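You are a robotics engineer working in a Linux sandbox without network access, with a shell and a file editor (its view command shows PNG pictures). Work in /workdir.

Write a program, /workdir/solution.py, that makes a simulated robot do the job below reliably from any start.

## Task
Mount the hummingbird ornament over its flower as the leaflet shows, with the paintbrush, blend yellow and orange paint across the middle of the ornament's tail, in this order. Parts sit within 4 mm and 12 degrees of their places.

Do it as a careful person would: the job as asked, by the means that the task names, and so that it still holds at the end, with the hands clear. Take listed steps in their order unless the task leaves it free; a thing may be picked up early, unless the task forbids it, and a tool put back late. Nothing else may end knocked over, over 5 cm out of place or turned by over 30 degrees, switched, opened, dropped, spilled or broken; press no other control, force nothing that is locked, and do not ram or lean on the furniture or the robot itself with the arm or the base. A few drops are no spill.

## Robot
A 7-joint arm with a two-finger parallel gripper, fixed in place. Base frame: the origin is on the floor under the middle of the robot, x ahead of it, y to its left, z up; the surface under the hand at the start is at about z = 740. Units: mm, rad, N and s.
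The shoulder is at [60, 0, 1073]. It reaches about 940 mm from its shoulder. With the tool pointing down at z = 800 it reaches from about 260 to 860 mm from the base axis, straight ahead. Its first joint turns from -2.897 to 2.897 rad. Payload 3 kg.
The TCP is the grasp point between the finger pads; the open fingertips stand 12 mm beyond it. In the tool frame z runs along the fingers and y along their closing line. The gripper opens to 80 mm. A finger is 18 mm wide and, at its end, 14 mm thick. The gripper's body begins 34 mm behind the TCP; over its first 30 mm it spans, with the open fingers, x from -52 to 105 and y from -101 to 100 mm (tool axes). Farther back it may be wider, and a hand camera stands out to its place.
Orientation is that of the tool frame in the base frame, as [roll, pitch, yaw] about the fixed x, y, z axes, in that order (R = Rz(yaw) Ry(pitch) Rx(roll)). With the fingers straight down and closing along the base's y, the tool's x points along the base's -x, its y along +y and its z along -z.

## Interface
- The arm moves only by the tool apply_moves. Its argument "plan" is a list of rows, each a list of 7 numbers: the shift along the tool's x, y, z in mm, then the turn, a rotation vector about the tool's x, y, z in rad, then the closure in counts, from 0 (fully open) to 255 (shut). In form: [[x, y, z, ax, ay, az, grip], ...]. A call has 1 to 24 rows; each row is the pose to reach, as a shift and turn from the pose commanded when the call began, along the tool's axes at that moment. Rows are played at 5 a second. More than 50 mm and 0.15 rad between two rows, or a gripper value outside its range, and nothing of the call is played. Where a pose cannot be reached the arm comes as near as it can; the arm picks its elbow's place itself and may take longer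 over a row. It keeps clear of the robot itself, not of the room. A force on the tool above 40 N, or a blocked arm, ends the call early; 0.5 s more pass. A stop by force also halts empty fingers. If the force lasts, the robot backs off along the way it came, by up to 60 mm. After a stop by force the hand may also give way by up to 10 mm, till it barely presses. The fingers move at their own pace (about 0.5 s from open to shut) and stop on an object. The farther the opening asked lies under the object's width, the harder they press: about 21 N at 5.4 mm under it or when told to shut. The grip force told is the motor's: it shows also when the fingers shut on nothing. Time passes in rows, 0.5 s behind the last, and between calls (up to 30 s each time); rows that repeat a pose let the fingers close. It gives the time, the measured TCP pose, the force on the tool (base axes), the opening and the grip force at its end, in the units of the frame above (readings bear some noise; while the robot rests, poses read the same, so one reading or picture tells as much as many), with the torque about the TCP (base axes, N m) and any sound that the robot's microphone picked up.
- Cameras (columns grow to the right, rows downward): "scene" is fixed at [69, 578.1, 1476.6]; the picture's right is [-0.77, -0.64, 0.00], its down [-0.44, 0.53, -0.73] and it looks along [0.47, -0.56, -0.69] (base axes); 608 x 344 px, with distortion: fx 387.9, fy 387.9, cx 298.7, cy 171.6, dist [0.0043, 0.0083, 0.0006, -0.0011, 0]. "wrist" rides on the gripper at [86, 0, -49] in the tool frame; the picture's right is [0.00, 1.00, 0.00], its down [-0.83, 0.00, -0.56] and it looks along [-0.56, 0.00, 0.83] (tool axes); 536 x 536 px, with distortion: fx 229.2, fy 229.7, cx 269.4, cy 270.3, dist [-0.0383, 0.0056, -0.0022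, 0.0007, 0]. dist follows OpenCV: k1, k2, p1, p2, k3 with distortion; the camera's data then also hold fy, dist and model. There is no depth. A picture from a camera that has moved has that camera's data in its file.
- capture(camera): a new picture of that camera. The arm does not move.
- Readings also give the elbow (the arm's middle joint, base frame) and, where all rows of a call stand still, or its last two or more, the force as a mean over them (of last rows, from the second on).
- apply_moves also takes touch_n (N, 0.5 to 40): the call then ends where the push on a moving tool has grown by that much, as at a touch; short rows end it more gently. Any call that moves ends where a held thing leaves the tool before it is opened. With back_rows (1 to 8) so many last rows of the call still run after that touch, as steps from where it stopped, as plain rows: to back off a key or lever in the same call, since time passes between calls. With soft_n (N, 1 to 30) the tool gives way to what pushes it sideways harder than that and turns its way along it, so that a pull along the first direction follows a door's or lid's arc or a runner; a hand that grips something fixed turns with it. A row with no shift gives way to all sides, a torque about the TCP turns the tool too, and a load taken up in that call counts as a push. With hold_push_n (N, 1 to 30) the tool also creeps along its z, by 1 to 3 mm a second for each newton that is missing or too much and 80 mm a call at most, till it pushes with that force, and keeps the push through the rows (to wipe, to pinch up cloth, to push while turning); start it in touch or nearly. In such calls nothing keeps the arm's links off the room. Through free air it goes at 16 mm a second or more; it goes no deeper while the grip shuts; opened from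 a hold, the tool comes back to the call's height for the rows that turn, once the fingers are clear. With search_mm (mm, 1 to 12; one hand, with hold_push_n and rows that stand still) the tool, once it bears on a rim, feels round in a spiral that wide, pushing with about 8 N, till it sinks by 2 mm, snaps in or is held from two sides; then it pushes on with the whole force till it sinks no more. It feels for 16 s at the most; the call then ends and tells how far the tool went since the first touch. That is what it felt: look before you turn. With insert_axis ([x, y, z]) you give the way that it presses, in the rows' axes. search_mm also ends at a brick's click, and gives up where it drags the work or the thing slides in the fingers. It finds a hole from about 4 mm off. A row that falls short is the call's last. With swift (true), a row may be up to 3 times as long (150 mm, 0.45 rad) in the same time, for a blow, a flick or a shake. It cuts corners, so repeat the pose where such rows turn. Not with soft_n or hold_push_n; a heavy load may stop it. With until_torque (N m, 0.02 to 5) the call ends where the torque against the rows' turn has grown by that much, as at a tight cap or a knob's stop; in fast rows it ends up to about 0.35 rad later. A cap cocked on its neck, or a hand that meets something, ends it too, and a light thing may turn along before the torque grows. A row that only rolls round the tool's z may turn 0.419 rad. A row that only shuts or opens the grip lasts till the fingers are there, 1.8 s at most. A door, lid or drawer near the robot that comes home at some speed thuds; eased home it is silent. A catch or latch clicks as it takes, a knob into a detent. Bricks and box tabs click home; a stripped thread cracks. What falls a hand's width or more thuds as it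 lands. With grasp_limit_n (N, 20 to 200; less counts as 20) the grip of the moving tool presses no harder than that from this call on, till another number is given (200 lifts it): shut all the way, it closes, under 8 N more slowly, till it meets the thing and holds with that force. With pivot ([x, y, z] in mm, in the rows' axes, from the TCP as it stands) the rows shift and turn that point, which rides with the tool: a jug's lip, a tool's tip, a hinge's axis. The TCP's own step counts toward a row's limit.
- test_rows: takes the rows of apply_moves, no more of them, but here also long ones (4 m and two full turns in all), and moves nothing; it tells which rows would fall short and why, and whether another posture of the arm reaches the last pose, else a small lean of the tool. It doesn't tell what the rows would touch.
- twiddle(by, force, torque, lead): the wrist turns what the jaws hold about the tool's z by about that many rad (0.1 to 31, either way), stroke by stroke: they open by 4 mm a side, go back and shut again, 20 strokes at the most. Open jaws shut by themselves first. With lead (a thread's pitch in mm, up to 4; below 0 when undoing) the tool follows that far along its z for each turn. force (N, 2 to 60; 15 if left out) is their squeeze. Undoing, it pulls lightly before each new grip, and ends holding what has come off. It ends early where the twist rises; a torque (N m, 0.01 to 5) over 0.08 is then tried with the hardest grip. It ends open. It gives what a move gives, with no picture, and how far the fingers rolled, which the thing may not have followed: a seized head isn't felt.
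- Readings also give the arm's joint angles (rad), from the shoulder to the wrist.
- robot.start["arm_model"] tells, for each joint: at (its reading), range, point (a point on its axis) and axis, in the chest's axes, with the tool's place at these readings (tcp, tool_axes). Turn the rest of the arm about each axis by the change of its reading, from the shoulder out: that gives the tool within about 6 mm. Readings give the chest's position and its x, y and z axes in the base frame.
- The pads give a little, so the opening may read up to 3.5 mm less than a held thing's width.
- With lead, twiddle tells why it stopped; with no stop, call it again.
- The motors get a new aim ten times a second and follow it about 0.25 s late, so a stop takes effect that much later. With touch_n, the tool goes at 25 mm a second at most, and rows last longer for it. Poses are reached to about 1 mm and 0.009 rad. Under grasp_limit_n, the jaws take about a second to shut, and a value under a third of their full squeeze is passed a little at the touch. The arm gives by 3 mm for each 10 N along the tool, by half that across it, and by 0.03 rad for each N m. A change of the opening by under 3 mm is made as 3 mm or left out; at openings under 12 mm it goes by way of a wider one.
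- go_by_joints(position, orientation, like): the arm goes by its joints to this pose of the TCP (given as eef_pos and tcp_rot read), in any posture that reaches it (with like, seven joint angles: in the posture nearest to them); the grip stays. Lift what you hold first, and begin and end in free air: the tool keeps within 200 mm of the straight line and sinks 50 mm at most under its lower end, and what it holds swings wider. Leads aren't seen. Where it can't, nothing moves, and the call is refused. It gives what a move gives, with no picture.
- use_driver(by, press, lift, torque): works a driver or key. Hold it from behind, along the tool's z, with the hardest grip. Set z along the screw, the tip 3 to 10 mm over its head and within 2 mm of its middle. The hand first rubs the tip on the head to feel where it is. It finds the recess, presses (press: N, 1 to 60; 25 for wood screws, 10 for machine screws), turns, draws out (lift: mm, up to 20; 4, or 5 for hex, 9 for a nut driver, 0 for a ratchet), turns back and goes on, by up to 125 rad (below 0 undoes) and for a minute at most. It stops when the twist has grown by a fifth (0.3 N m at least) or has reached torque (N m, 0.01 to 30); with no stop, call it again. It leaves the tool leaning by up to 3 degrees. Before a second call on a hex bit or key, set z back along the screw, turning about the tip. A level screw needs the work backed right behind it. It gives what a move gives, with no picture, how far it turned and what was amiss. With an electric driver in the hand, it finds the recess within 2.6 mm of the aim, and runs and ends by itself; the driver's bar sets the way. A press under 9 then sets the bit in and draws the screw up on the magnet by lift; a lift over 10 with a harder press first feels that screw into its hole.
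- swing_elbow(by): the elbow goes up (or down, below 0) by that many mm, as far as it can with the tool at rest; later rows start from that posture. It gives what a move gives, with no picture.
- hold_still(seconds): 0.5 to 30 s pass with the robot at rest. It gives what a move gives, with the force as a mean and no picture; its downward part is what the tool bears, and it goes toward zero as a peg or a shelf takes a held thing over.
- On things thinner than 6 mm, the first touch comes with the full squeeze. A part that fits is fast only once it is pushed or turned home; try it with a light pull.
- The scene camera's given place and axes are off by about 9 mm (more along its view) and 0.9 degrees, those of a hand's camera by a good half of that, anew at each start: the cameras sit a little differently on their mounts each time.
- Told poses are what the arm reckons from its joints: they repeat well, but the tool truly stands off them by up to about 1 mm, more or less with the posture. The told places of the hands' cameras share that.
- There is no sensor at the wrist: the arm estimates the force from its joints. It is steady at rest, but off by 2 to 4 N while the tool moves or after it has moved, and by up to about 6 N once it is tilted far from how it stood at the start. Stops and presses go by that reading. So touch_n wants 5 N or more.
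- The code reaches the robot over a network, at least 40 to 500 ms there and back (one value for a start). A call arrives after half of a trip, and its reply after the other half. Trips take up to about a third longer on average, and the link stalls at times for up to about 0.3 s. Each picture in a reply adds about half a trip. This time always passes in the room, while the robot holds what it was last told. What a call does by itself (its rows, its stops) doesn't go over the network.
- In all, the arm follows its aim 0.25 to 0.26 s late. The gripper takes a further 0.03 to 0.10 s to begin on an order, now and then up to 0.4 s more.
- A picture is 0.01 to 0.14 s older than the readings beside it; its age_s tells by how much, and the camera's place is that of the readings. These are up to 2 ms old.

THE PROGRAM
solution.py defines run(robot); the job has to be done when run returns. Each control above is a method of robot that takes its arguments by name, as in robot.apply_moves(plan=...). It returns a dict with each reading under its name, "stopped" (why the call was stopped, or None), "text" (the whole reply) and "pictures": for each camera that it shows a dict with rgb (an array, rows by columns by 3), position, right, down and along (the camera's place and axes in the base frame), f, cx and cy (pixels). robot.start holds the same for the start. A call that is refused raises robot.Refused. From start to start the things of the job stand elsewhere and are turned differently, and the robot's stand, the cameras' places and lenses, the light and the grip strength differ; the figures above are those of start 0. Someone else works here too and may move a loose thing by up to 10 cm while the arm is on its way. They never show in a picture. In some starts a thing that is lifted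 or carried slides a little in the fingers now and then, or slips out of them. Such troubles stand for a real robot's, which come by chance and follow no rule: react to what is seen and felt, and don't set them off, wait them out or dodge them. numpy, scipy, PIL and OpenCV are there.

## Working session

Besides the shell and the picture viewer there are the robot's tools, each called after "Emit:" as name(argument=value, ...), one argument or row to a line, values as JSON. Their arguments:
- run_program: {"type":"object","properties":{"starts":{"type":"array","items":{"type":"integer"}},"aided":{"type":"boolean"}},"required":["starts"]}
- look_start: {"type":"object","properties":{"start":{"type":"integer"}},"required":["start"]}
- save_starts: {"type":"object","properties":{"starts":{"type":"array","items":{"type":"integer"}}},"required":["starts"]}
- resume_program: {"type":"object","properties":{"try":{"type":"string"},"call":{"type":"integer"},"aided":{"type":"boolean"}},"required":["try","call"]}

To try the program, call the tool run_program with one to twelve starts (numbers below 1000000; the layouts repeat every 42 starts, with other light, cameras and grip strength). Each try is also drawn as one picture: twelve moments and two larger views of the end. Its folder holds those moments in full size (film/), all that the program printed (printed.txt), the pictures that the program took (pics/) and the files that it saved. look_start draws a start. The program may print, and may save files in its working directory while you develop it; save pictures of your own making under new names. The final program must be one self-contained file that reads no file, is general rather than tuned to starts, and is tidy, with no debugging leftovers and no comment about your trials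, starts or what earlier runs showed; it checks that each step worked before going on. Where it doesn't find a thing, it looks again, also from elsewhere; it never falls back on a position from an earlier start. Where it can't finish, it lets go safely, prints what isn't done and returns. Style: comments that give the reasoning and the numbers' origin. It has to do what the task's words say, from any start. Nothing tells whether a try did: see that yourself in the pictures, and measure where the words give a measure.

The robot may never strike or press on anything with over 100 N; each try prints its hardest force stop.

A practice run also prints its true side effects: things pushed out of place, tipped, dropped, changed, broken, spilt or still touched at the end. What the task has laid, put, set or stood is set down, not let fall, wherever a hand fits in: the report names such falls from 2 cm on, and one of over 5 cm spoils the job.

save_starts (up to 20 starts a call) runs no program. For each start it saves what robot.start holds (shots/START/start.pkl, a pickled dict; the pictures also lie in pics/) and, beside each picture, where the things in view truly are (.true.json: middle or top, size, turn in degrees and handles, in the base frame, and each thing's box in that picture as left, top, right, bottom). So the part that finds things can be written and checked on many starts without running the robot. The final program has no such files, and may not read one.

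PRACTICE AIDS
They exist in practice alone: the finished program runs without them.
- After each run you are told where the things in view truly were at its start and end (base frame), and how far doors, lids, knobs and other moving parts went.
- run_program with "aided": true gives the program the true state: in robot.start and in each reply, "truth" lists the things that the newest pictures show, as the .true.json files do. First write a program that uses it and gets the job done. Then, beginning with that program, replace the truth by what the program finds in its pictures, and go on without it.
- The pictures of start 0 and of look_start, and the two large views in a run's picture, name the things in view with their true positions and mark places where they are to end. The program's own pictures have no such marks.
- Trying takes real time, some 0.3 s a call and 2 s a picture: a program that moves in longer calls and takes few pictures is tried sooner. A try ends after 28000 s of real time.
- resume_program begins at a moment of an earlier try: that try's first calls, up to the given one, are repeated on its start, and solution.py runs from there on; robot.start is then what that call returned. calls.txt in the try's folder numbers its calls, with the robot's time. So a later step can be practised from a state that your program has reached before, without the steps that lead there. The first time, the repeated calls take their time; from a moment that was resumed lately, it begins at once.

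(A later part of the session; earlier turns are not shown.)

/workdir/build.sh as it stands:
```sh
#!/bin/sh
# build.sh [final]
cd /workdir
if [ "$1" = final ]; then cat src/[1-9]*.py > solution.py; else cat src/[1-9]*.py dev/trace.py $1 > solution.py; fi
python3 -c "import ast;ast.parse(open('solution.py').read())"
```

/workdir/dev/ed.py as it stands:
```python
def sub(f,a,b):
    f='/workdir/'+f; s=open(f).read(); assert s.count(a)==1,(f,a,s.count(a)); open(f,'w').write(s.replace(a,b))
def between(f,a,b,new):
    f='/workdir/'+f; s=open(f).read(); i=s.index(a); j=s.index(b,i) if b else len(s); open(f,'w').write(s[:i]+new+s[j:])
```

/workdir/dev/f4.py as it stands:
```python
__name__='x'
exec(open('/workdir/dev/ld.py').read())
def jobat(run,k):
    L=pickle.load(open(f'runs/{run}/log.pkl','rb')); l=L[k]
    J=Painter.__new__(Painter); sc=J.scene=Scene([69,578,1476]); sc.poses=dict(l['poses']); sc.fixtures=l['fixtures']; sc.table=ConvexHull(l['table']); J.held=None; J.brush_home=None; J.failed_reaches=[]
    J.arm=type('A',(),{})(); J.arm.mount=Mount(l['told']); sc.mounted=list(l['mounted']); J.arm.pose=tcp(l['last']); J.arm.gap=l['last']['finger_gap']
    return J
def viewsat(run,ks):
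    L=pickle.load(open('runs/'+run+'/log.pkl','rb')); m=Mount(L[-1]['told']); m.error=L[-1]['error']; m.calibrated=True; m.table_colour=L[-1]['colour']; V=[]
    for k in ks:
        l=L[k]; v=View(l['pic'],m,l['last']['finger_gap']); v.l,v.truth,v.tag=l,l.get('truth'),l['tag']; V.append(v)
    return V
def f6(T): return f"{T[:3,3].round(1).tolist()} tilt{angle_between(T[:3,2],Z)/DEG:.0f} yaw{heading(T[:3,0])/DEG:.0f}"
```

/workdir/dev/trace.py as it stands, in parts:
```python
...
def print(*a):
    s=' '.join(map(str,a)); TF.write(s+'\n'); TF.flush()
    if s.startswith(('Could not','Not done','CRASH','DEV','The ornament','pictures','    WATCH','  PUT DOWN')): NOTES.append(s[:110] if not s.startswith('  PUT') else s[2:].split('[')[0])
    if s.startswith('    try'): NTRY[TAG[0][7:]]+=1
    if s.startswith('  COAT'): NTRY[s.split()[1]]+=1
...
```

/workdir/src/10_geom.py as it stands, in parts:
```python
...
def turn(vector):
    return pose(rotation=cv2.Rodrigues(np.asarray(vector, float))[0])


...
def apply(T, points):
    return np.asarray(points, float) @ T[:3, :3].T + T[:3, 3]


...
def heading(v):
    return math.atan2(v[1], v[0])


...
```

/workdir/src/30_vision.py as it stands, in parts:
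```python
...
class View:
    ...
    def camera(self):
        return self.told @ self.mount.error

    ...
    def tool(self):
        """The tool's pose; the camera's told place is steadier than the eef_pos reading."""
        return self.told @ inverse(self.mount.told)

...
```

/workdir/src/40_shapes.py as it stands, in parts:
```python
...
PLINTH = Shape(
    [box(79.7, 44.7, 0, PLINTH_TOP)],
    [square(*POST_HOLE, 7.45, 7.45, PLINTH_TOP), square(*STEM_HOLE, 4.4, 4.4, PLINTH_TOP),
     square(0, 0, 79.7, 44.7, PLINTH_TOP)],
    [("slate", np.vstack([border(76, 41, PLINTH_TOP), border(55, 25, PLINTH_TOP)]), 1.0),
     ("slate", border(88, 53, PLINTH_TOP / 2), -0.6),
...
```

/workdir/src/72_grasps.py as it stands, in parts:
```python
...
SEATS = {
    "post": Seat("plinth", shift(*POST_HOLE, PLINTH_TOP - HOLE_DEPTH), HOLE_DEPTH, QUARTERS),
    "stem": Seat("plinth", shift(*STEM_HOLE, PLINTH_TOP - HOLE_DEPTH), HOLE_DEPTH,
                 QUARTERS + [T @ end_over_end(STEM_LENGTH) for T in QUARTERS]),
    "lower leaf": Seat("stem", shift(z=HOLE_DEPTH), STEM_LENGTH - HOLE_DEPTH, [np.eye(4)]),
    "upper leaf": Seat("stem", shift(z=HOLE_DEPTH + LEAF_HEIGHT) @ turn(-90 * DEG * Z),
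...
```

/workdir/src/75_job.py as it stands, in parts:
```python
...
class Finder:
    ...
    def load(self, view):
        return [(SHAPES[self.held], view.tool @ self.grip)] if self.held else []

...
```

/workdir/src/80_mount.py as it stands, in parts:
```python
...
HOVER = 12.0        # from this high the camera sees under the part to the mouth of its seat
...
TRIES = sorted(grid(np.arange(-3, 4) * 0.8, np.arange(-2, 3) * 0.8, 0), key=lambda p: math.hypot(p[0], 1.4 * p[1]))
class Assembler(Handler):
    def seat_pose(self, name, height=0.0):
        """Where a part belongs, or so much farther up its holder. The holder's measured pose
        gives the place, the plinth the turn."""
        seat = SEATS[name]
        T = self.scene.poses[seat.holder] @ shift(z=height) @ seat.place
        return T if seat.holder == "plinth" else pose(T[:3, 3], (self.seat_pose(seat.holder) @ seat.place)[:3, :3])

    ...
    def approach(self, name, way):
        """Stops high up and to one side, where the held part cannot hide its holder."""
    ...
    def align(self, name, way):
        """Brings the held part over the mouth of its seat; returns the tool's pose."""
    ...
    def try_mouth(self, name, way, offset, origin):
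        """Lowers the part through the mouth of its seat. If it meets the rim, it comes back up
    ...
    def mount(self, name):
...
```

View /workdir/dev/b.png

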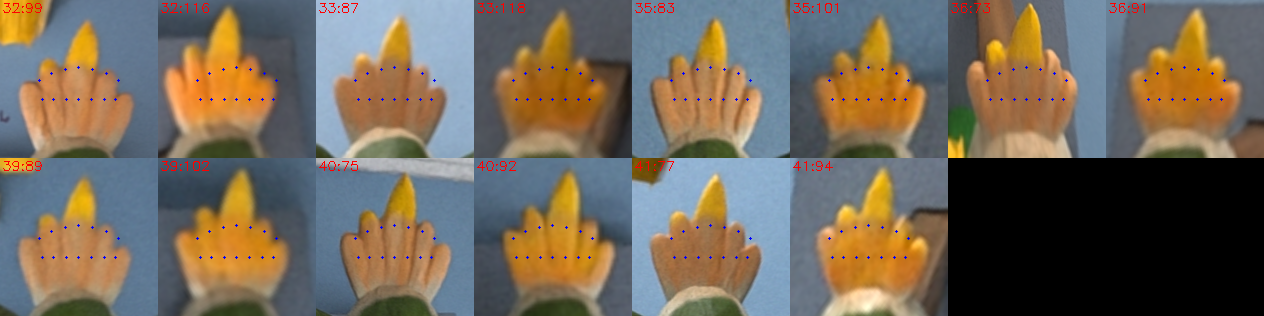

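```bash
cd /workdir && cat dev/h12.py; python3 dev/h12.py 033_start432 | tail -12; grep -n "insert bird" -B6 -A40 runs/033_start432/trace.txt | cut -c1-170 | head -70
```

```text
exec(open('/workdir/dev/f4.py').read())
run=sys.argv[1]; L=pickle.load(open('runs/'+run+'/log.pkl','rb')); n=[k for k,l in enumerate(L) if l['tag']=='plinth'][0]
m=Mount(L[n+4]['told']); m.table_colour=L[-1]['colour']; V=[View(l['pic'],m,l['last']['finger_gap']) for l in L[:n+5]]
views,close=V[:n],V[n:]; T0=L[n]['poses']['plinth']
wide=[v for v in views if sample(v.unhidden(),v.project(apply(T0,PLINTH.corners))).min()>0.9]; s=f'{run:13s} w{len(wide)}'
e,T,q=calibrate(wide+close,PLINTH,T0); print(s,round(q,3),e[:3,3].round(1),(rotvec(e)/DEG).round(2))
033_start432  w2 0.921 [2.2 1.5 8.5] [ 0.04  0.05 -0.67]
83-    straightened [-0.7, 2.1, 0.0]
84-    sight flower p60 0.94 [-0.22, 0.14, -0.27] [0.4, -0.2, 0.2] truth d[1.3, -1.6, -0.9] yaw-85.0 tilt0 z[800.0, 830.0]
85-      off 0.3 0.5
86-found bird p63 [676.0, 499.0, 770.0] tilt 12 truth d[0.4, -0.7, -0.8] yaw-136.0 tilt13 z[724.0, 819.0]
87-  take bird #169 at [9.3, -33.4, 57.5] z [-0.5, 0.65, -0.57] y [0.0, 0.66, 0.75]
88-    #176 1 {'grasp_limit_n': 25.0} -> z799.9 gap3.1 F[-0.7, -0.2, -0.4] 
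89:  insert bird #177 [(1.2, 0)]
90-    grip p66 q0.94 [-2.4, -1.2] 3.7 truth d[-1.5, -4.4, -2.7] yaw-82.0 tilt5 z[874.0, 950.0]
91-    PLINTH True [2.37, -4.83, 0.0] [0.0, 0.0, 0.3]
92-    sight post p66 0.93 [-0.24, -0.03, 0.0] [0.2, -0.6, -1.3] 
93-    grip p67 q0.94 [-1.2, -0.0] 1.2 truth d[-1.5, -4.9, -3.2] yaw-84.0 tilt2 z[852.0, 923.0]
94-    sight post p67 0.94 [-0.31, 0.05, 0.0] [0.3, -0.8, -0.6] 
95-    grip p68 q0.94 [-0.3, 0.0] 0.2 truth d[-1.2, -4.7, -3.0] yaw-85.0 tilt1 z[848.0, 917.0]
96-    sight post p68 0.91 [-0.35, 0.06, -0.0] [0.3, -0.9, -0.6] 
97-    try #187 [0.0, 0.0, 0.0] rim -3.2
98-    grip p69 q0.89 [0.4, -0.1] -0.2 truth d[-1.2, -4.1, -3.1] yaw-86.0 tilt2 z[838.0, 908.0]
99-    grip p70 q0.93 [-0.2, 0.1] 0.1 truth d[-1.2, -5.4, -3.1] yaw-86.0 tilt1 z[847.0, 917.0]
100-    sight post p70 0.96 [-0.37, 0.02, -0.0] [0.4, -0.9, -0.7] 
101-    try #192 [0.0, 0.0, 0.0] rim -3.0
102-    grip p71 q0.89 [0.2, -0.1] -0.0 truth d[-1.0, -4.9, -2.5] yaw-85.0 tilt2 z[837.0, 907.0]
103-    try #195 [0.7, -0.3, 0.0] rim -2.9
104-    grip p72 q0.89 [0.2, -0.0] -0.1 truth d[-1.1, -4.4, -3.1] yaw-85.0 tilt2 z[838.0, 908.0]
105-    try #198 [-0.7, 0.3, 0.0] rim -2.8
106-    grip p73 q0.89 [-0.1, 0.0] 0.0 truth d[-1.7, -4.8, -2.7] yaw-85.0 tilt1 z[839.0, 908.0]
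107-    try #201 [0.3, 0.7, 0.0] rim -3.2
108-    grip p74 q0.91 [-0.4, 0.1] 0.3 truth d[-0.8, -4.6, -3.0] yaw-85.0 tilt1 z[838.0, 907.0]
109-    try #204 [-0.3, -0.7, 0.0] rim -3.5
110-    grip p75 q0.91 [0.1, -0.0] -0.1 truth d[-1.8, -5.2, -2.7] yaw-85.0 tilt2 z[838.0, 908.0]
111-    grip p76 q0.93 [0.0, 0.1] 0.1 truth d[-0.8, -4.6, -2.7] yaw-85.0 tilt2 z[847.0, 918.0]
112-    sight post p76 0.87 [-0.36, -0.02, -0.0] [0.5, -0.9, -0.7] 
113-    grip p77 q0.92 [0.2, -0.1] -0.1 truth d[-1.3, -4.4, -2.9] yaw-85.0 tilt1 z[847.0, 916.0]
114-    sight post p77 0.96 [-0.35, 0.0, -0.0] [0.3, -0.8, -0.8] 
115-    try #211 [1.1, 0.4, 0.0] rim -3.3
116-    grip p78 q0.89 [0.1, -0.1] 0.2 truth d[-1.8, -4.6, -3.2] yaw-85.0 tilt2 z[837.0, 907.0]
117-    try #214 [0.4, -1.1, 0.0] rim -2.7
118-    grip p79 q0.90 [-0.1, 0.0] 0.1 truth d[-1.4, -5.1, -2.6] yaw-85.0 tilt1 z[838.0, 907.0]
119-    try #217 [-0.4, 1.1, 0.0] rim -3.1
120-    grip p80 q0.88 [0.1, -0.0] -0.1 truth d[-0.9, -4.2, -3.3] yaw-85.0 tilt1 z[838.0, 908.0]
121-    try #220 [-1.1, -0.4, 0.0] rim -2.7
122-    grip p81 q0.90 [0.0, 0.0] 0.0 truth d[-1.7, -5.1, -2.9] yaw-85.0 tilt1 z[837.0, 907.0]
123-    try #222 [1.5, -0.6, 0.0] IN
124-    home at -2.8 F4.1
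125-    straightened [1.5, 0.3, -0.2]
126-    sight bird p82 0.89 [-0.6, 0.27, -2.87] [-1.2, -0.9, -0.2] truth d[-2.2, -4.3, -2.9] yaw-85.0 tilt0 z[816.0, 883.0]
127-      off 3.5 1.5
128-    PLINTH True [-1.04, 5.52, 0.0] [0.0, 0.0, -0.6]
129-    sight bird p83 0.63 [-0.29, -0.57, -0.14] [0.4, -1.2, 0.3] truth d[1.9, -3.1, -0.1] yaw-85.0 tilt0 z[816.0, 883.0]
```

```bash
cd /workdir && cat > dev/x1.py <<'E'
exec(open('/workdir/dev/f4.py').read())
run=sys.argv[1]; L=pickle.load(open('runs/'+run+'/log.pkl','rb'))
for k in map(int,sys.argv[2].split(',')):
    v=viewsat(run,[k])[0]; l=L[k]
    ts=[t for t in l['truth'] or [] if t['name']=='slate plinth']
    P=L[min(k+1,len(L)-1)]['poses']['plinth']
    if ts:
        d=apply(P,PLINTH.middle)-ts[0]['centre']
        print(k,l['tag'],'d',d.round(1),'cam',(v.camera[:3,3]-P[:3,3]).round(0),'along',v.camera[:3,2].round(2),'tool z',v.tool[:3,2].round(2),'q',np.round(l['last'].get('joint angles',l['last'].get('joint_angles',[0])),2), 'told-eef',(v.tool[:3,3]-l['last']['eef_pos']).round(1))
E
python3 dev/x1.py 033_start432 16,22,24,30,32,40,48,56,60,66,67,68,76,82,83,84,85,86; python3 dev/v3.py 033_start432 66,67,82,83 268 1.0 4
```

```text
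16 insert post d [ 1.3  0.2 -1. ] cam [ 79.  70. 176.] along [-0.56 -0.04 -0.83] tool z [-0.  0. -1.] q [ 0.13  0.52  0.23  1.89 -0.16  0.74 -2.77] told-eef [ 0.9 -1.5 -0.3]
22 take stem d [ 1.2  0.1 -1. ] cam [ 71. 165. 123.] along [-0.68  0.09 -0.72] tool z [-0.16  0.02 -0.99] q [ 0.28  0.76  0.25  1.58 -0.1   0.96 -2.46] told-eef [ 0.5 -1.6 -0.5]
24 insert stem d [ 2.5 -0.8 -1. ] cam [  34. -115.  138.] along [-0.06  0.7  -0.71] tool z [-0.02  0.18 -0.98] q [ 0.1   0.57  0.06  1.87  0.23  0.7  -1.68] told-eef [-0.1 -1.  -0.1]
30 take lower leaf d [ 2.3 -1.  -1. ] cam [-144.  227.   75.] along [-0.7   0.39 -0.6 ] tool z [-0.27  0.18 -0.95] q [ 0.74  0.53  0.04  2.09  0.51  0.65 -2.32] told-eef [ 0.1 -1.3  0.1]
32 insert lower leaf d [ 3.1 -1.3 -1. ] cam [  33. -123.  151.] along [-0.06  0.81 -0.58] tool z [-0.02  0.34 -0.94] q [ 0.35  0.54 -0.27  1.86  0.67  0.86 -1.99] told-eef [-0.2 -0.8 -0.1]
40 find upper leaf d [ 2.7 -1.4 -1. ] cam [-153. -192.  135.] along [ 0.27  0.58 -0.77] tool z [ 0.05  0.09 -0.99] q [-0.19  0.25  0.23  2.48  0.09  0.36 -1.2 ] told-eef [-0.2 -0.8 -0.1]
48 insert upper leaf d [ 1.9 -0.3 -1. ] cam [  -2. -112.  141.] along [-0.05  0.59 -0.8 ] tool z [-0.01  0.04 -1.  ] q [ 0.02  0.51  0.17  2.01 -0.07  0.63 -1.42] told-eef [-0.1 -1.1 -0.1]
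56 insert flower d [ 1.5 -1.7 -1. ] cam [-39.  32. 164.] along [ 0.2  -0.38 -0.9 ] tool z [-0.06  0.14 -0.99] q [ 0.37  0.51 -0.22  1.98  0.38  0.73  0.98] told-eef [ 0.8 -0.2  0. ]
60 confirm flower d [ 1.7 -1.4 -1. ] cam [-71. -10. 178.] along [ 0.45 -0.13 -0.88] tool z [-0.1   0.04 -0.99] q [ 0.29  0.5  -0.13  1.91  0.16  0.83  0.36] told-eef [ 0.4  0.1 -0.1]
66 insert bird d [-2.9 -4.1 -1. ] cam [-105.   41.  248.] along [ 0.75 -0.03 -0.66] tool z [ 0.62  0.54 -0.58] q [-0.31  0.19  0.54  2.33  2.13  0.4  -0.57] told-eef [ 1.  -0.4  0.5]
67 insert bird d [-3.2 -3.8 -1. ] cam [-90.  74. 218.] along [ 0.78 -0.07 -0.63] tool z [ 0.65  0.5  -0.57] q [-0.2   0.32  0.49  2.22  2.4   0.34 -0.87] told-eef [ 0.7 -0.2  0.4]
68 insert bird d [-2.8 -3.8 -1. ] cam [-92.  78. 213.] along [ 0.77 -0.1  -0.63] tool z [ 0.66  0.48 -0.58] q [-0.18  0.33  0.47  2.21  2.46  0.32 -0.93] told-eef [ 1.  -0.3  0.7]
76 insert bird d [-2.6 -3.5 -1. ] cam [-91.  77. 212.] along [ 0.77 -0.1  -0.62] tool z [ 0.66  0.47 -0.58] q [-0.14  0.32  0.43  2.21  2.48  0.33 -0.93] told-eef [ 0.9 -0.1  0.5]
82 confirm bird d [-2.6 -3.7 -1. ] cam [-117.   56.  205.] along [ 0.77 -0.11 -0.63] tool z [ 0.66  0.47 -0.59] q [-0.14  0.26  0.39  2.33  2.46  0.39 -0.91] told-eef [ 1.  -0.2  0.7]
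83 confirm bird d [ 2.8 -2.2 -1. ] cam [ -2. -83. 202.] along [-0.01  0.76 -0.65] tool z [-0.01  0.27 -0.96] q [-0.04  0.39  0.25  1.99  0.26  0.75 -1.58] told-eef [-0.1 -1.  -0.4]
84 confirm bird d [ 2.8 -2.2 -1. ] cam [ -2. -83. 202.] along [-0.01  0.76 -0.65] tool z [-0.01  0.27 -0.96] q [-0.04  0.39  0.25  1.99  0.26  0.75 -1.58] told-eef [-0.1 -1.  -0.2]
85 confirm flower d [ 2.9 -2.2 -1. ] cam [ -2. -83. 202.] along [-0.01  0.76 -0.65] tool z [-0.01  0.27 -0.96] q [-0.04  0.39  0.25  1.99  0.26  0.75 -1.58] told-eef [-0.1 -1.  -0.2]
86 confirm upper leaf d [ 2.8 -2.2 -1. ] cam [ -2. -83. 202.] along [-0.01  0.76 -0.65] tool z [-0.01  0.27 -0.96] q [-0.04  0.39  0.25  1.99  0.26  0.75 -1.58] told-eef [-0.1 -1.  -0.2]
```

View /workdir/dev/a.png

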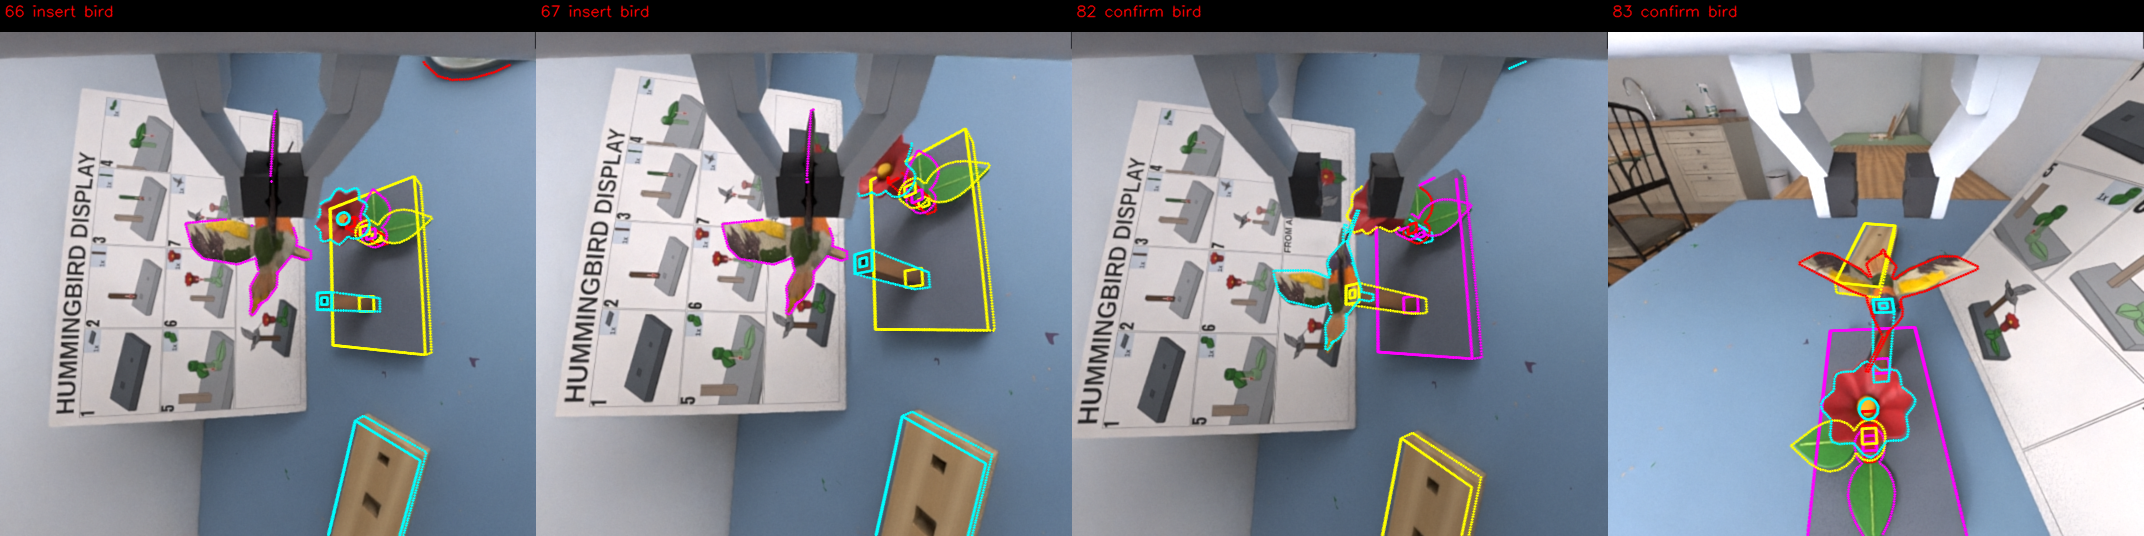

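```bash
cd /workdir && cat > dev/x2.py <<'E'
import glob,re,sys
for f in sorted(glob.glob('runs/0[23]*/trace.txt')):
    if f<'runs/026': continue
    cur=None
    for l in open(f):
        m=re.match(r'  insert (.*) #',l)
        if m: cur=[m.group(1)]; continue
        m=re.match(r'    try #\d+ (\[.*\]) (IN|rim (.*))',l)
        if m and cur:
            if m.group(2)=='IN':
                if len(cur)>3 and cur[0]!='flower': print(f[5:-10],cur[0],' '.join(cur[1:]),'IN',m.group(1))
                cur=None
            else: cur.append(m.group(3))
E
python3 dev/x2.py | cut -c1-200
```

```text
027_start74 post 3.7 -1.0 -1.1 -1.5 -0.6 IN [-0.2, 0.8]
027_start75 post -1.5 -1.0 0.4 IN [-0.3, -0.7]
027_start95 post -5.9 -5.7 -1.7 -1.9 -6.2 -5.0 -5.6 -5.8 -2.4 -2.2 -1.7 -2.6 -3.9 IN [1.2, -1.3]
027_start95 post -3.0 -2.9 -4.5 -2.8 -2.7 -2.7 -2.9 -3.1 -3.0 -2.9 -4.1 -3.4 -3.9 IN [1.2, -1.3]
032_start420 bird 0.5 0.9 0.7 1.0 0.9 0.7 0.6 0.7 0.9 0.6 0.7 IN [0.5, 1.5]
032_start425 bird 1.1 1.7 1.8 2.0 1.9 1.7 1.5 1.7 1.6 1.9 1.8 IN [0.2, 1.6]
033_start432 bird -3.2 -3.0 -2.9 -2.8 -3.2 -3.5 -3.3 -2.7 -3.1 -2.7 IN [1.5, -0.6, 0.0]
033_start439 bird -0.5 -0.2 -0.3 -0.3 -0.4 -0.1 -0.3 IN [-0.9, -0.4, 0.1]
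```

```bash
cd /workdir && python3 - <<'E'
exec(open('dev/ed.py').read())
between('src/80_mount.py','        No picture tells well how far from the camera the part is, but a touch','                    touch = self.try_mouth(','''        No picture tells well how far from the camera the part is, but a touch that comes early
        or late does, and the tries then move up or down the line of sight. Late touches only count
        if several agree, as one may mean that the part has wedged in the mouth."""
        arm, seat, touches, tried = self.arm, SEATS[name], [], [[] for _ in ways]
        self.approach(name, ways[0][1])
        for count in (1, 5, 8, 10):
            # The arm gives by about half a millimetre before a touch is felt.
            agreed = len(touches) > 3 and np.ptp(touches) < 1.2
            rise = 0.8 * np.clip(np.median(touches or [-1]) + 0.5, -4 * agreed, 7)
            for (_, way, early), done in zip(ways, tried):
                origin = self.align(name, way)
                sight = apply(origin, arm.mount.told[:3, 3]) - self.seat_pose(name, seat.travel + HOVER)[:3, 3]
                sight[2] = max(sight[2], 0.5 * np.linalg.norm(sight))
                offsets = [offset for offset in apply(turn(heading(sight) * Z), TRIES) + rise * sight / sight[2]
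                           if all(math.dist(offset[:2], other[:2]) > 0.55 for other in done)][:count]
                done += offsets * (count > 1)       # the middle is worth a second try, after a new look
                for offset in offsets:
''')
E
./build.sh
```

```text
(no output)
```

Emit:
run_program(
  starts=[428,438,442,443,445,446,448,449],
  aided=true,
)

```text
start 428: the program ran to its end; ended at 632 s after 283 calls; force stops 0; side effects: none; picture: runs/034_start428/film.png
truly, at the start (base frame, mm): slate plinth middle [483.0, 12.0, 750.0], turned 160.0 degrees; oak post middle [694.0, 247.0, 789.0], turned -84.0 degrees; flower stem middle [699.0, 198.0, 778.0], turned -84.0 degrees; clay leaf middle [575.0, 157.0, 746.0], turned -51.0 degrees; clay leaf middle [625.0, -21.0, 746.0], turned -38.0 degrees; clay flower middle [571.0, 407.0, 755.0], turned -146.0 degrees; hummingbird ornament middle [443.0, 229.0, 758.0], turned 134.0 degrees; paintbrush middle [694.0, 45.0, 745.0], turned -97.0 degrees; paint dish middle [598.0, -163.0, 745.0], turned 8.0 degrees
truly, at the end (base frame, mm): slate plinth middle [483.0, 12.0, 750.0], turned 160.0 degrees; oak post middle [514.0, -4.0, 789.0], turned -20.0 degrees; clay leaf middle [464.0, 50.0, 778.0], turned 70.0 degrees; clay leaf middle [437.0, 37.0, 766.0], turned 159.0 degrees; clay flower middle [457.0, 30.0, 815.0], turned -109.0 degrees; hummingbird ornament middle [506.0, -4.0, 849.0], turned 160.0 degrees; paintbrush middle [696.0, 44.0, 745.0], turned -97.0 degrees; paint dish middle [594.0, -156.0, 745.0], turned 7.0 degrees
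PUT DOWN lower leaf #87  | PUT DOWN brush #264  | The ornament is mounted and its tail painted. | pictures 103 real 1287 robot 631.8 {'post': 1, 'stem': 2, 'lower leaf': 1, 'upper leaf': 1, 'flower': 2, 'bird': 1, 'yellow': 1, 'orange': 2} FINAL flow 0.4 t0 orna 0.2 t0 l2 1.9 t5

start 438: the program ran to its end; ended at 1088 s after 502 calls; force stops 0; side effects: none; picture: runs/034_start438/film.png
truly, at the start (base frame, mm): slate plinth middle [482.0, 146.0, 750.0], turned -43.0 degrees; oak post middle [732.0, 337.0, 789.0], turned -79.0 degrees; flower stem middle [742.0, 288.0, 778.0], turned -79.0 degrees; clay leaf middle [415.0, 311.0, 746.0], turned -13.0 degrees; clay leaf middle [772.0, 171.0, 746.0], turned -177.0 degrees; clay flower middle [565.0, 284.0, 755.0], turned 166.0 degrees; hummingbird ornament middle [564.0, 437.0, 758.0], turned 150.0 degrees; paintbrush middle [476.0, -178.0, 745.0], turned -107.0 degrees
truly, at the end (base frame, mm): slate plinth middle [482.0, 146.0, 750.0], turned -43.0 degrees; oak post middle [460.0, 173.0, 789.0], turned -133.0 degrees; clay leaf middle [514.0, 104.0, 766.0], turned -45.0 degrees; clay leaf middle [485.0, 103.0, 778.0], turned -134.0 degrees; clay flower middle [499.0, 118.0, 815.0], turned -133.0 degrees; hummingbird ornament middle [468.0, 169.0, 849.0], turned -45.0 degrees; paintbrush middle [476.0, -178.0, 745.0], turned -107.0 degrees; paint dish middle [684.0, 54.0, 745.0], turned 16.0 degrees
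PUT DOWN brush #301  | Could not check the ornament: the bird does not sit in its place. | Could not mount the bird: the bird is not to be found. | The ornament is mounted and its tail painted. | pictures 196 real 2126 robot 1087.7 {'post': 1, 'stem': 14, 'lower leaf': 1, 'upper leaf': 1, 'flower': 2, 'bird': 8, 'yellow': 1, 'orange': 2} FINAL flow 1.0 t0 orna 1.1 t0 l2 2.1 t5

start 442: the program ran to its end; ended at 754 s after 321 calls; force stops 0; side effects: none; picture: runs/034_start442/film.png
truly, at the start (base frame, mm): slate plinth middle [635.0, -8.0, 750.0], turned 103.0 degrees; oak post middle [629.0, 213.0, 789.0], turned -77.0 degrees; flower stem middle [640.0, 164.0, 778.0], turned -77.0 degrees; clay leaf middle [578.0, 411.0, 746.0], turned -5.0 degrees; clay leaf middle [521.0, 338.0, 746.0], turned -7.0 degrees; clay flower middle [473.0, 180.0, 755.0], turned -84.0 degrees; hummingbird ornament middle [726.0, 357.0, 758.0], turned 129.0 degrees; paintbrush middle [486.0, -388.0, 745.0], turned 102.0 degrees; paint dish middle [538.0, -199.0, 745.0], turned -21.0 degrees; drying block middle [624.0, 237.0, 749.0], turned -77.0 degrees; leaflet middle [843.0, -50.0, 873.0], turned -83.0 degrees; brush rest middle [570.0, -330.0, 750.0], turned 0.0 degrees
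truly, at the end (base frame, mm): slate plinth middle [635.0, -8.0, 750.0], turned 103.0 degrees; oak post middle [638.0, -42.0, 789.0], turned -167.0 degrees; clay leaf middle [656.0, 29.0, 778.0], turned 13.0 degrees; clay leaf middle [631.0, 45.0, 766.0], turned 103.0 degrees; clay flower middle [636.0, 24.0, 815.0], turned -77.0 degrees; hummingbird ornament middle [634.0, -35.0, 849.0], turned 103.0 degrees; paintbrush middle [487.0, -386.0, 745.0], turned 103.0 degrees; leaflet middle [843.0, -50.0, 873.0], turned -83.0 degrees; paint dish middle [538.0, -191.0, 744.0], turned -21.0 degrees; drying block middle [623.0, 237.0, 749.0], turned -78.0 degrees; brush rest middle [570.0, -330.0, 750.0], turned 0.0 degrees
Could not mount the lower leaf: the lower leaf is not where it was. |     WATCH moved lower leaf 61 | PUT DOWN bird #161  | PUT DOWN bird #178  | PUT DOWN brush #299  | The ornament is mounted and its tail painted. | pictures 106 real 1474 robot 753.5 {'post': 1, 'stem': 1, 'lower leaf': 1, 'upper leaf': 1, 'flower': 1, 'bird': 1, 'yellow': 1, 'orange': 2} FINAL flow 0.2 t0 orna 0.9 t0 l2 1.7 t5

start 443: the program ran to its end; ended at 707 s after 326 calls; force stops 0; side effects: none; picture: runs/034_start443/film.png
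truly, at the start (base frame, mm): slate plinth middle [459.0, 82.0, 750.0], turned 49.0 degrees; oak post middle [657.0, 292.0, 789.0], turned -70.0 degrees; flower stem middle [674.0, 245.0, 778.0], turned -70.0 degrees; clay leaf middle [436.0, 328.0, 746.0], turned 158.0 degrees; clay leaf middle [519.0, 290.0, 746.0], turned 30.0 degrees; clay flower middle [652.0, -26.0, 755.0], turned 113.0 degrees; hummingbird ornament middle [632.0, 90.0, 758.0], turned 142.0 degrees; paintbrush middle [455.0, -83.0, 745.0], turned -143.0 degrees; drying block middle [649.0, 316.0, 749.0], turned -70.0 degrees
truly, at the end (base frame, mm): slate plinth middle [454.0, 160.0, 750.0], turned 50.0 degrees; oak post middle [428.0, 137.0, 789.0], turned -40.0 degrees; clay leaf middle [494.0, 195.0, 766.0], turned 50.0 degrees; clay leaf middle [497.0, 165.0, 778.0], turned -40.0 degrees; clay flower middle [481.0, 178.0, 815.0], turned 140.0 degrees; hummingbird ornament middle [432.0, 144.0, 849.0], turned 50.0 degrees; paintbrush middle [455.0, -83.0, 745.0], turned -143.0 degrees; drying block middle [649.0, 316.0, 749.0], turned -70.0 degrees
Could not find the things: the hand camera could not be calibrated. | PUT DOWN brush #305  | The ornament is mounted and its tail painted. | pictures 118 real 1400 robot 706.4 {'post': 1, 'stem': 5, 'lower leaf': 1, 'upper leaf': 1, 'flower': 2, 'bird': 1, 'yellow': 1, 'orange': 2} FINAL flow 1.1 t0 orna 0.7 t0 l2 2.3 t5

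start 445: the program ran to its end; ended at 773 s after 338 calls; force stops 1, the hardest at 40 N; side effects: none; picture: runs/034_start445/film.png
truly, at the start (base frame, mm): slate plinth middle [470.0, 67.0, 750.0], turned 174.0 degrees; oak post middle [595.0, 327.0, 789.0], turned -86.0 degrees; flower stem middle [599.0, 277.0, 778.0], turned -86.0 degrees; clay leaf middle [420.0, 214.0, 746.0], turned -141.0 degrees; clay leaf middle [679.0, 285.0, 746.0], turned 67.0 degrees; clay flower middle [597.0, 186.0, 755.0], turned -26.0 degrees; hummingbird ornament middle [449.0, 392.0, 758.0], turned 37.0 degrees; paintbrush middle [409.0, -192.0, 745.0], turned 122.0 degrees; paint dish middle [520.0, -107.0, 745.0], turned 10.0 degrees
truly, at the end (base frame, mm): slate plinth middle [470.0, 67.0, 750.0], turned 174.0 degrees; oak post middle [504.0, 58.0, 789.0], turned -95.0 degrees; clay leaf middle [419.0, 80.0, 766.0], turned 175.0 degrees; clay leaf middle [442.0, 99.0, 778.0], turned 84.0 degrees; clay flower middle [440.0, 79.0, 815.0], turned -5.0 degrees; hummingbird ornament middle [495.0, 57.0, 849.0], turned 176.0 degrees; paintbrush middle [410.0, -192.0, 745.0], turned 121.0 degrees; paint dish middle [516.0, -101.0, 745.0], turned 9.0 degrees; brush rest middle [570.0, -230.0, 750.0], turned 0.0 degrees
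PUT DOWN brush #263  | Could not check the ornament: the bird does not sit in its place. | The ornament is mounted and its tail painted. | pictures 120 real 1531 robot 772.8 {'post': 1, 'stem': 1, 'lower leaf': 1, 'upper leaf': 1, 'flower': 2, 'bird': 2, 'yellow': 1, 'orange': 2} FINAL flow 0.8 t0 orna 1.1 t0 l2 1.8 t5

start 446: the program ran to its end; ended at 849 s after 297 calls; force stops 0; side effects: none; picture: runs/034_start446/film.png
truly, at the start (base frame, mm): slate plinth middle [605.0, 147.0, 750.0], turned -85.0 degrees; oak post middle [649.0, 350.0, 789.0], turned -87.0 degrees; flower stem middle [652.0, 300.0, 778.0], turned -87.0 degrees; clay leaf middle [606.0, 546.0, 746.0], turned 25.0 degrees; clay leaf middle [548.0, 363.0, 746.0], turned 134.0 degrees; clay flower middle [422.0, 24.0, 755.0], turned -56.0 degrees; hummingbird ornament middle [486.0, 146.0, 758.0], turned -20.0 degrees; paintbrush middle [388.0, -207.0, 745.0], turned 56.0 degrees
truly, at the end (base frame, mm): slate plinth middle [605.0, 147.0, 750.0], turned -85.0 degrees; oak post middle [607.0, 182.0, 789.0], turned -175.0 degrees; clay leaf middle [579.0, 113.0, 778.0], turned -174.0 degrees; clay leaf middle [603.0, 94.0, 766.0], turned -84.0 degrees; clay flower middle [600.0, 115.0, 815.0], turned -84.0 degrees; hummingbird ornament middle [610.0, 174.0, 849.0], turned -85.0 degrees; paintbrush middle [389.0, -208.0, 745.0], turned 56.0 degrees; leaflet middle [827.0, 125.0, 873.0], turned -99.0 degrees; paint dish middle [581.0, -55.0, 745.0], turned -14.0 degrees; drying block middle [648.0, 374.0, 749.0], turned -87.0 degrees; brush rest middle [443.0, -135.0, 750.0], turned 7.0 degrees
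PUT DOWN brush #276  | The ornament is mounted and its tail painted. | pictures 100 real 1577 robot 847.6 {'post': 1, 'stem': 1, 'lower leaf': 1, 'upper leaf': 1, 'flower': 1, 'bird': 2, 'yellow': 2, 'orange': 2} FINAL flow 0.5 t0 orna 0.6 t0 l2 1.8 t5

start 448: the program ran to its end; ended at 649 s after 298 calls; force stops 0; side effects: none; picture: runs/034_start448/film.png
truly, at the start (base frame, mm): slate plinth middle [424.0, 98.0, 750.0], turned -89.0 degrees; oak post middle [630.0, 209.0, 789.0], turned -92.0 degrees; flower stem middle [629.0, 159.0, 778.0], turned -92.0 degrees; clay leaf middle [654.0, -28.0, 746.0], turned -42.0 degrees; clay leaf middle [521.0, 132.0, 746.0], turned 51.0 degrees; clay flower middle [458.0, 331.0, 755.0], turned 37.0 degrees; hummingbird ornament middle [559.0, 488.0, 758.0], turned 53.0 degrees; paintbrush middle [517.0, -252.0, 746.0], turned 141.0 degrees; paint dish middle [498.0, -125.0, 745.0], turned 31.0 degrees; brush rest middle [553.0, -302.0, 750.0], turned 5.0 degrees
truly, at the end (base frame, mm): slate plinth middle [424.0, 98.0, 750.0], turned -89.0 degrees; oak post middle [428.0, 132.0, 789.0], turned -89.0 degrees; clay leaf middle [395.0, 66.0, 778.0], turned -179.0 degrees; clay leaf middle [417.0, 46.0, 766.0], turned -89.0 degrees; clay flower middle [416.0, 66.0, 815.0], turned 91.0 degrees; hummingbird ornament middle [430.0, 125.0, 849.0], turned -88.0 degrees; paintbrush middle [517.0, -252.0, 746.0], turned 141.0 degrees; paint dish middle [497.0, -118.0, 745.0], turned 30.0 degrees; drying block middle [631.0, 234.0, 749.0], turned -92.0 degrees
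Could not mount the stem: the arm was stopped on its way. | PUT DOWN brush #276  | The ornament is mounted and its tail painted. | pictures 103 real 1319 robot 648.9 {'post': 1, 'stem': 1, 'lower leaf': 1, 'upper leaf': 1, 'flower': 2, 'bird': 1, 'yellow': 1, 'orange': 2} FINAL flow 1.0 t0 orna 0.5 t0 l2 2.2 t5

start 449: the program ran to its end; ended at 1006 s after 411 calls; force stops 0; side effects: none; picture: runs/034_start449/film.png
truly, at the start (base frame, mm): slate plinth middle [641.0, 190.0, 750.0], turned -1.0 degrees; oak post middle [677.0, 395.0, 789.0], turned -84.0 degrees; flower stem middle [681.0, 345.0, 778.0], turned -84.0 degrees; clay leaf middle [465.0, 257.0, 746.0], turned -114.0 degrees; clay leaf middle [571.0, 307.0, 746.0], turned -52.0 degrees; clay flower middle [469.0, 168.0, 755.0], turned 6.0 degrees; hummingbird ornament middle [471.0, 547.0, 758.0], turned 59.0 degrees; paintbrush middle [534.0, -43.0, 753.0], turned 17.0 degrees; paint dish middle [546.0, 9.0, 745.0], turned 3.0 degrees; brush rest middle [620.0, -180.0, 750.0], turned 0.0 degrees; leaflet middle [884.0, 191.0, 873.0], turned -97.0 degrees
truly, at the end (base frame, mm): slate plinth middle [641.0, 190.0, 750.0], turned -1.0 degrees; oak post middle [606.0, 195.0, 789.0], turned 180.0 degrees; clay leaf middle [671.0, 160.0, 778.0], turned -91.0 degrees; clay leaf middle [692.0, 181.0, 766.0], turned -1.0 degrees; clay flower middle [672.0, 182.0, 815.0], turned -91.0 degrees; hummingbird ornament middle [614.0, 198.0, 849.0], turned 1.0 degrees; paintbrush middle [534.0, -43.0, 753.0], turned 16.0 degrees; paint dish middle [546.0, -2.0, 745.0], turned 11.0 degrees; leaflet middle [884.0, 191.0, 873.0], turned -97.0 degrees; drying block middle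 [674.0, 420.0, 749.0], turned -84.0 degrees
Could not paint the tail orange: the orange paint was not where it had been. | Could not paint the tail orange: the bird was not where it had been. | Could not paint the tail orange: the bird was not where it had been. | PUT DOWN brush #368  | Could not put the brush back: the brush cannot be put back as it is held. | PUT DOWN brush #390  | The ornament is mounted and its tail painted. | pictures 142 real 1905 robot 1005.2 {'post': 1, 'stem': 1, 'lower leaf': 1, 'upper leaf': 1, 'flower': 12, 'bird': 1, 'yellow': 1, 'orange': 2} FINAL flow 0.6 t0 orna 0.5 t0 l2 2.2 t5
```

```bash
cd /workdir && ls runs | grep 034 && python3 dev/q3.py 034_start428,034_start438,034_start442,034_start443,034_start445,034_start446,034_start448,034_start449 1 | cut -c1-70; cp dev/a.png dev/b.png; grep -n "PUT DOWN brush" -A70 runs/034_start438/trace.txt | cut -c1-165
```

```text
034_start428
034_start438
034_start442
034_start443
034_start445
034_start446
034_start448
034_start449
t428 84 hue [53, 48, 49, 50, 52, 48, 49] Y [11, 12, 14, 13, 10, 12, 14
t428 101 hue [62, 61, 60, 63, 59, 61, 61] Y [44, 48, 26, 44, 22, 27, 2
t438 95 hue [53, 49, 48, 50, 50, 48, -15] Y [12, 12, 15, 14, 11, 14, 4
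t438 194 hue [62, 61, 60, 65, 58, 61, 58] Y [40, 37, 37, 24, 30, 25, 2
t442 87 hue [47, 46, 45, 45, 45, 44, 4] Y [14, 11, 12, 12, 10, 13, 5] 
t442 104 hue [58, 58, 56, 57, 54, 58, 50] Y [39, 39, 34, 41, 34, 34, 1
t443 99 hue [45, 44, 44, 45, 42, 43, 42] Y [13, 12, 13, 13, 11, 13, 12
t443 116 hue [57, 58, 59, 54, 58, 46, 59] Y [33, 29, 40, 25, 38, 20, 4
t445 78 hue [53, 51, 49, 51, 51, 48, 47] Y [11, 11, 12, 12, 9, 13, 9] 
t445 118 hue [60, 62, 56, 62, 57, 61, 62] Y [27, 37, 30, 30, 21, 37, 2
t446 77 hue [49, 46, 44, 47, 46, 45, 48] Y [12, 13, 14, 14, 11, 14, 11
t446 98 hue [53, 54, 53, 53, 55, 54, 55] Y [28, 26, 27, 23, 25, 32, 19
t448 84 hue [55, 51, 50, 53, 53, 50, -88] Y [11, 12, 14, 14, 11, 14, 2
t448 101 hue [62, 60, 60, 58, 59, 59, 60] Y [38, 30, 34, 26, 33, 28, 2
t449 95 hue [48, 46, 46, 46, 46, 45, 45] Y [12, 12, 13, 13, 12, 13, 12
t449 140 hue [54, 53, 55, 53, 52, 55, 48] Y [50, 43, 47, 37, 39, 31, 2
168:  PUT DOWN brush #301 [474.97, -177.35, 750.4] [-2.0, -1.5, -106.9]
169-    grip p105 q0.98 [-0.0, 0.1] 0.2 truth d[-0.8, 0.8, 0.6] yaw-107.0 tilt2 z[770.0, 787.0]
170-found brush p107 [475.0, -178.0, 745.0] tilt 2 truth d[-1.1, 0.2, -0.1] yaw-107.0 tilt2 z[737.0, 752.0]
171-    sight bird p108 0.78 [-1.29, -0.42, 0.68] [0.0, -4.2, -0.8] truth d[-1.4, -1.7, 2.2] yaw-43.0 tilt2 z[814.0, 885.0]
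172-      off 4.5 4.2
173-    sight bird p109 0.78 [-2.84, 0.3, -0.45] [-0.2, -2.8, -0.2] truth d[-1.6, 0.2, 0.9] yaw-43.0 tilt2 z[814.0, 885.0]
174-      off 5.1 2.9
175-    sight bird p110 0.78 [-2.96, 0.18, -0.45] [-0.2, -2.9, 0.1] truth d[-1.6, 0.0, 1.0] yaw-43.0 tilt2 z[814.0, 885.0]
176-      off 5.3 2.9
177-    sight bird p111 0.57 [-3.16, 0.28, 0.18] [0.1, -2.3, -0.6] truth d[-1.0, -1.2, 1.5] yaw-43.0 tilt2 z[814.0, 885.0]
178-      off 5.1 2.4
179-Could not check the ornament: the bird does not sit in its place.
180-  overview p 115
181-  overview p 127
182-  overview p 139
183-Could not mount the bird: the bird is not to be found.
184-  overview p 150
185-  overview p 163
186-found bird p174 [463.0, 173.0, 850.0] tilt 0 truth d[-1.8, 0.6, 1.0] yaw-43.0 tilt2 z[814.0, 885.0]
187-  take bird #449 at [3.7, 25.7, 46.0] z [0.0, -0.84, -0.55] y [0.01, 0.55, -0.84]
188-    #455 1 {'grasp_limit_n': 25.0} -> z862.6 gap3.6 F[-0.8, -1.3, 2.2] 
189-  insert bird #456 [(0.5, 0)]
190-    grip p177 q0.89 [-0.3, 0.3] -1.9 truth d[-0.5, -0.6, 0.8] yaw-41.0 tilt2 z[876.0, 946.0]
191-    PLINTH True [-1.16, 1.31, 0.0] [0.0, 0.0, 0.1]
192-    sight post p177 0.99 [-0.02, 0.1, 0.0] [0.2, 0.2, -0.6] 
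193-    grip p178 q0.89 [0.6, 0.4] -1.2 truth d[-0.3, -0.2, 1.0] yaw-42.0 tilt1 z[850.0, 917.0]
194-    sight post p178 1.00 [0.07, 0.06, 0.0] [0.2, 0.2, -1.2] 
195-    grip p179 q0.88 [-0.1, 0.4] -0.5 truth d[-0.8, -0.3, 0.9] yaw-43.0 tilt2 z[844.0, 914.0]
196-    sight post p179 1.02 [0.03, 0.01, 0.0] [0.2, 0.3, -1.1] 
197-    try #464 [0.0, 0.0, 0.0] rim -1.1
198-    grip p180 q0.88 [-0.3, 0.6] -0.2 truth d[-0.3, -0.9, -0.7] yaw-43.0 tilt2 z[834.0, 905.0]
199-    grip p181 q0.88 [-0.1, 0.3] -0.4 truth d[-0.3, -1.4, -0.6] yaw-43.0 tilt2 z[843.0, 914.0]
200-    sight post p181 1.00 [0.03, 0.0, -0.0] [0.1, 0.2, -1.3] 
201-    try #469 [0.0, 0.0, 0.0] rim -1.3
202-    grip p182 q0.88 [-0.2, -0.1] 0.2 truth d[-0.4, -1.7, 0.0] yaw-44.0 tilt2 z[836.0, 906.0]
203-    try #472 [0.1, -0.8, 0.0] rim -1.7
204-    grip p183 q0.88 [0.0, -0.0] 0.1 truth d[-0.5, -1.5, -0.4] yaw-44.0 tilt2 z[836.0, 906.0]
205-    try #475 [-0.1, 0.8, 0.0] rim -1.3
206-    grip p184 q0.87 [0.2, -0.1] -0.1 truth d[-0.5, -1.1, 0.2] yaw-44.0 tilt2 z[836.0, 907.0]
207-    try #478 [0.8, 0.1, 0.0] rim -1.1
208-    grip p185 q0.88 [-0.0, 0.0] 0.1 truth d[-0.3, -1.8, -0.4] yaw-44.0 tilt1 z[836.0, 906.0]
209-    try #481 [-0.8, -0.1, 0.0] rim -1.4
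210-    grip p186 q0.88 [-0.1, 0.1] -0.1 truth d[0.1, -1.3, -0.1] yaw-44.0 tilt2 z[835.0, 907.0]
211-    grip p187 q0.87 [0.2, -0.2] 0.1 truth d[-0.7, -1.2, 0.3] yaw-44.0 tilt2 z[845.0, 916.0]
212-    sight post p187 0.99 [0.05, -0.02, 0.0] [0.2, 0.3, -0.7] 
213-    grip p188 q0.88 [-0.1, 0.1] -0.1 truth d[-0.9, -1.9, -0.1] yaw-44.0 tilt1 z[844.0, 914.0]
214-    sight post p188 0.94 [0.06, -0.07, 0.0] [0.2, 0.4, -1.3] 
215-    try #487 [0.1, -1.7, -0.6] IN
216-    home at -1.7 F1.0
217-    straightened [-0.9, -0.2, 0.4]
218-    sight bird p189 0.82 [0.68, 0.28, -0.94] [0.8, -0.6, -1.9] truth d[-0.9, -0.5, 0.2] yaw-45.0 tilt0 z[816.0, 883.0]
219-      off 1.5 2.2
220-    sight bird p190 0.80 [0.6, 0.27, -0.95] [0.8, -0.6, -1.8] truth d[-0.9, -0.4, 0.1] yaw-45.0 tilt0 z[816.0, 883.0]
221-      off 1.4 2.0
222-    sight flower p191 0.88 [-0.02, -0.15, 0.34] [-0.7, -0.1, 1.2] truth d[-0.5, 1.5, 0.9] yaw-133.0 tilt0 z[800.0, 830.0]
223-      off 0.3 1.3
224-    sight upper leaf p192 0.89 [-0.07, -0.14, -0.6] [0.6, 0.9, 0.4] truth d[-0.5, 1.4, 0.7] yaw-134.0 tilt5 z[770.0, 787.0]
225-      off 0.9 1.1
226-    sight lower leaf p193 0.92 [-0.3, -0.17, -0.55] [0.3, -1.0, -1.3] truth d[-1.9, 1.1, 0.4] yaw-45.0 tilt0 z[760.0, 773.0]
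227-      off 0.8 1.6
228-TAILPIC 194
229-The ornament is mounted and its tail painted.
230-pictures 196 real 2126 robot 1087.7
```

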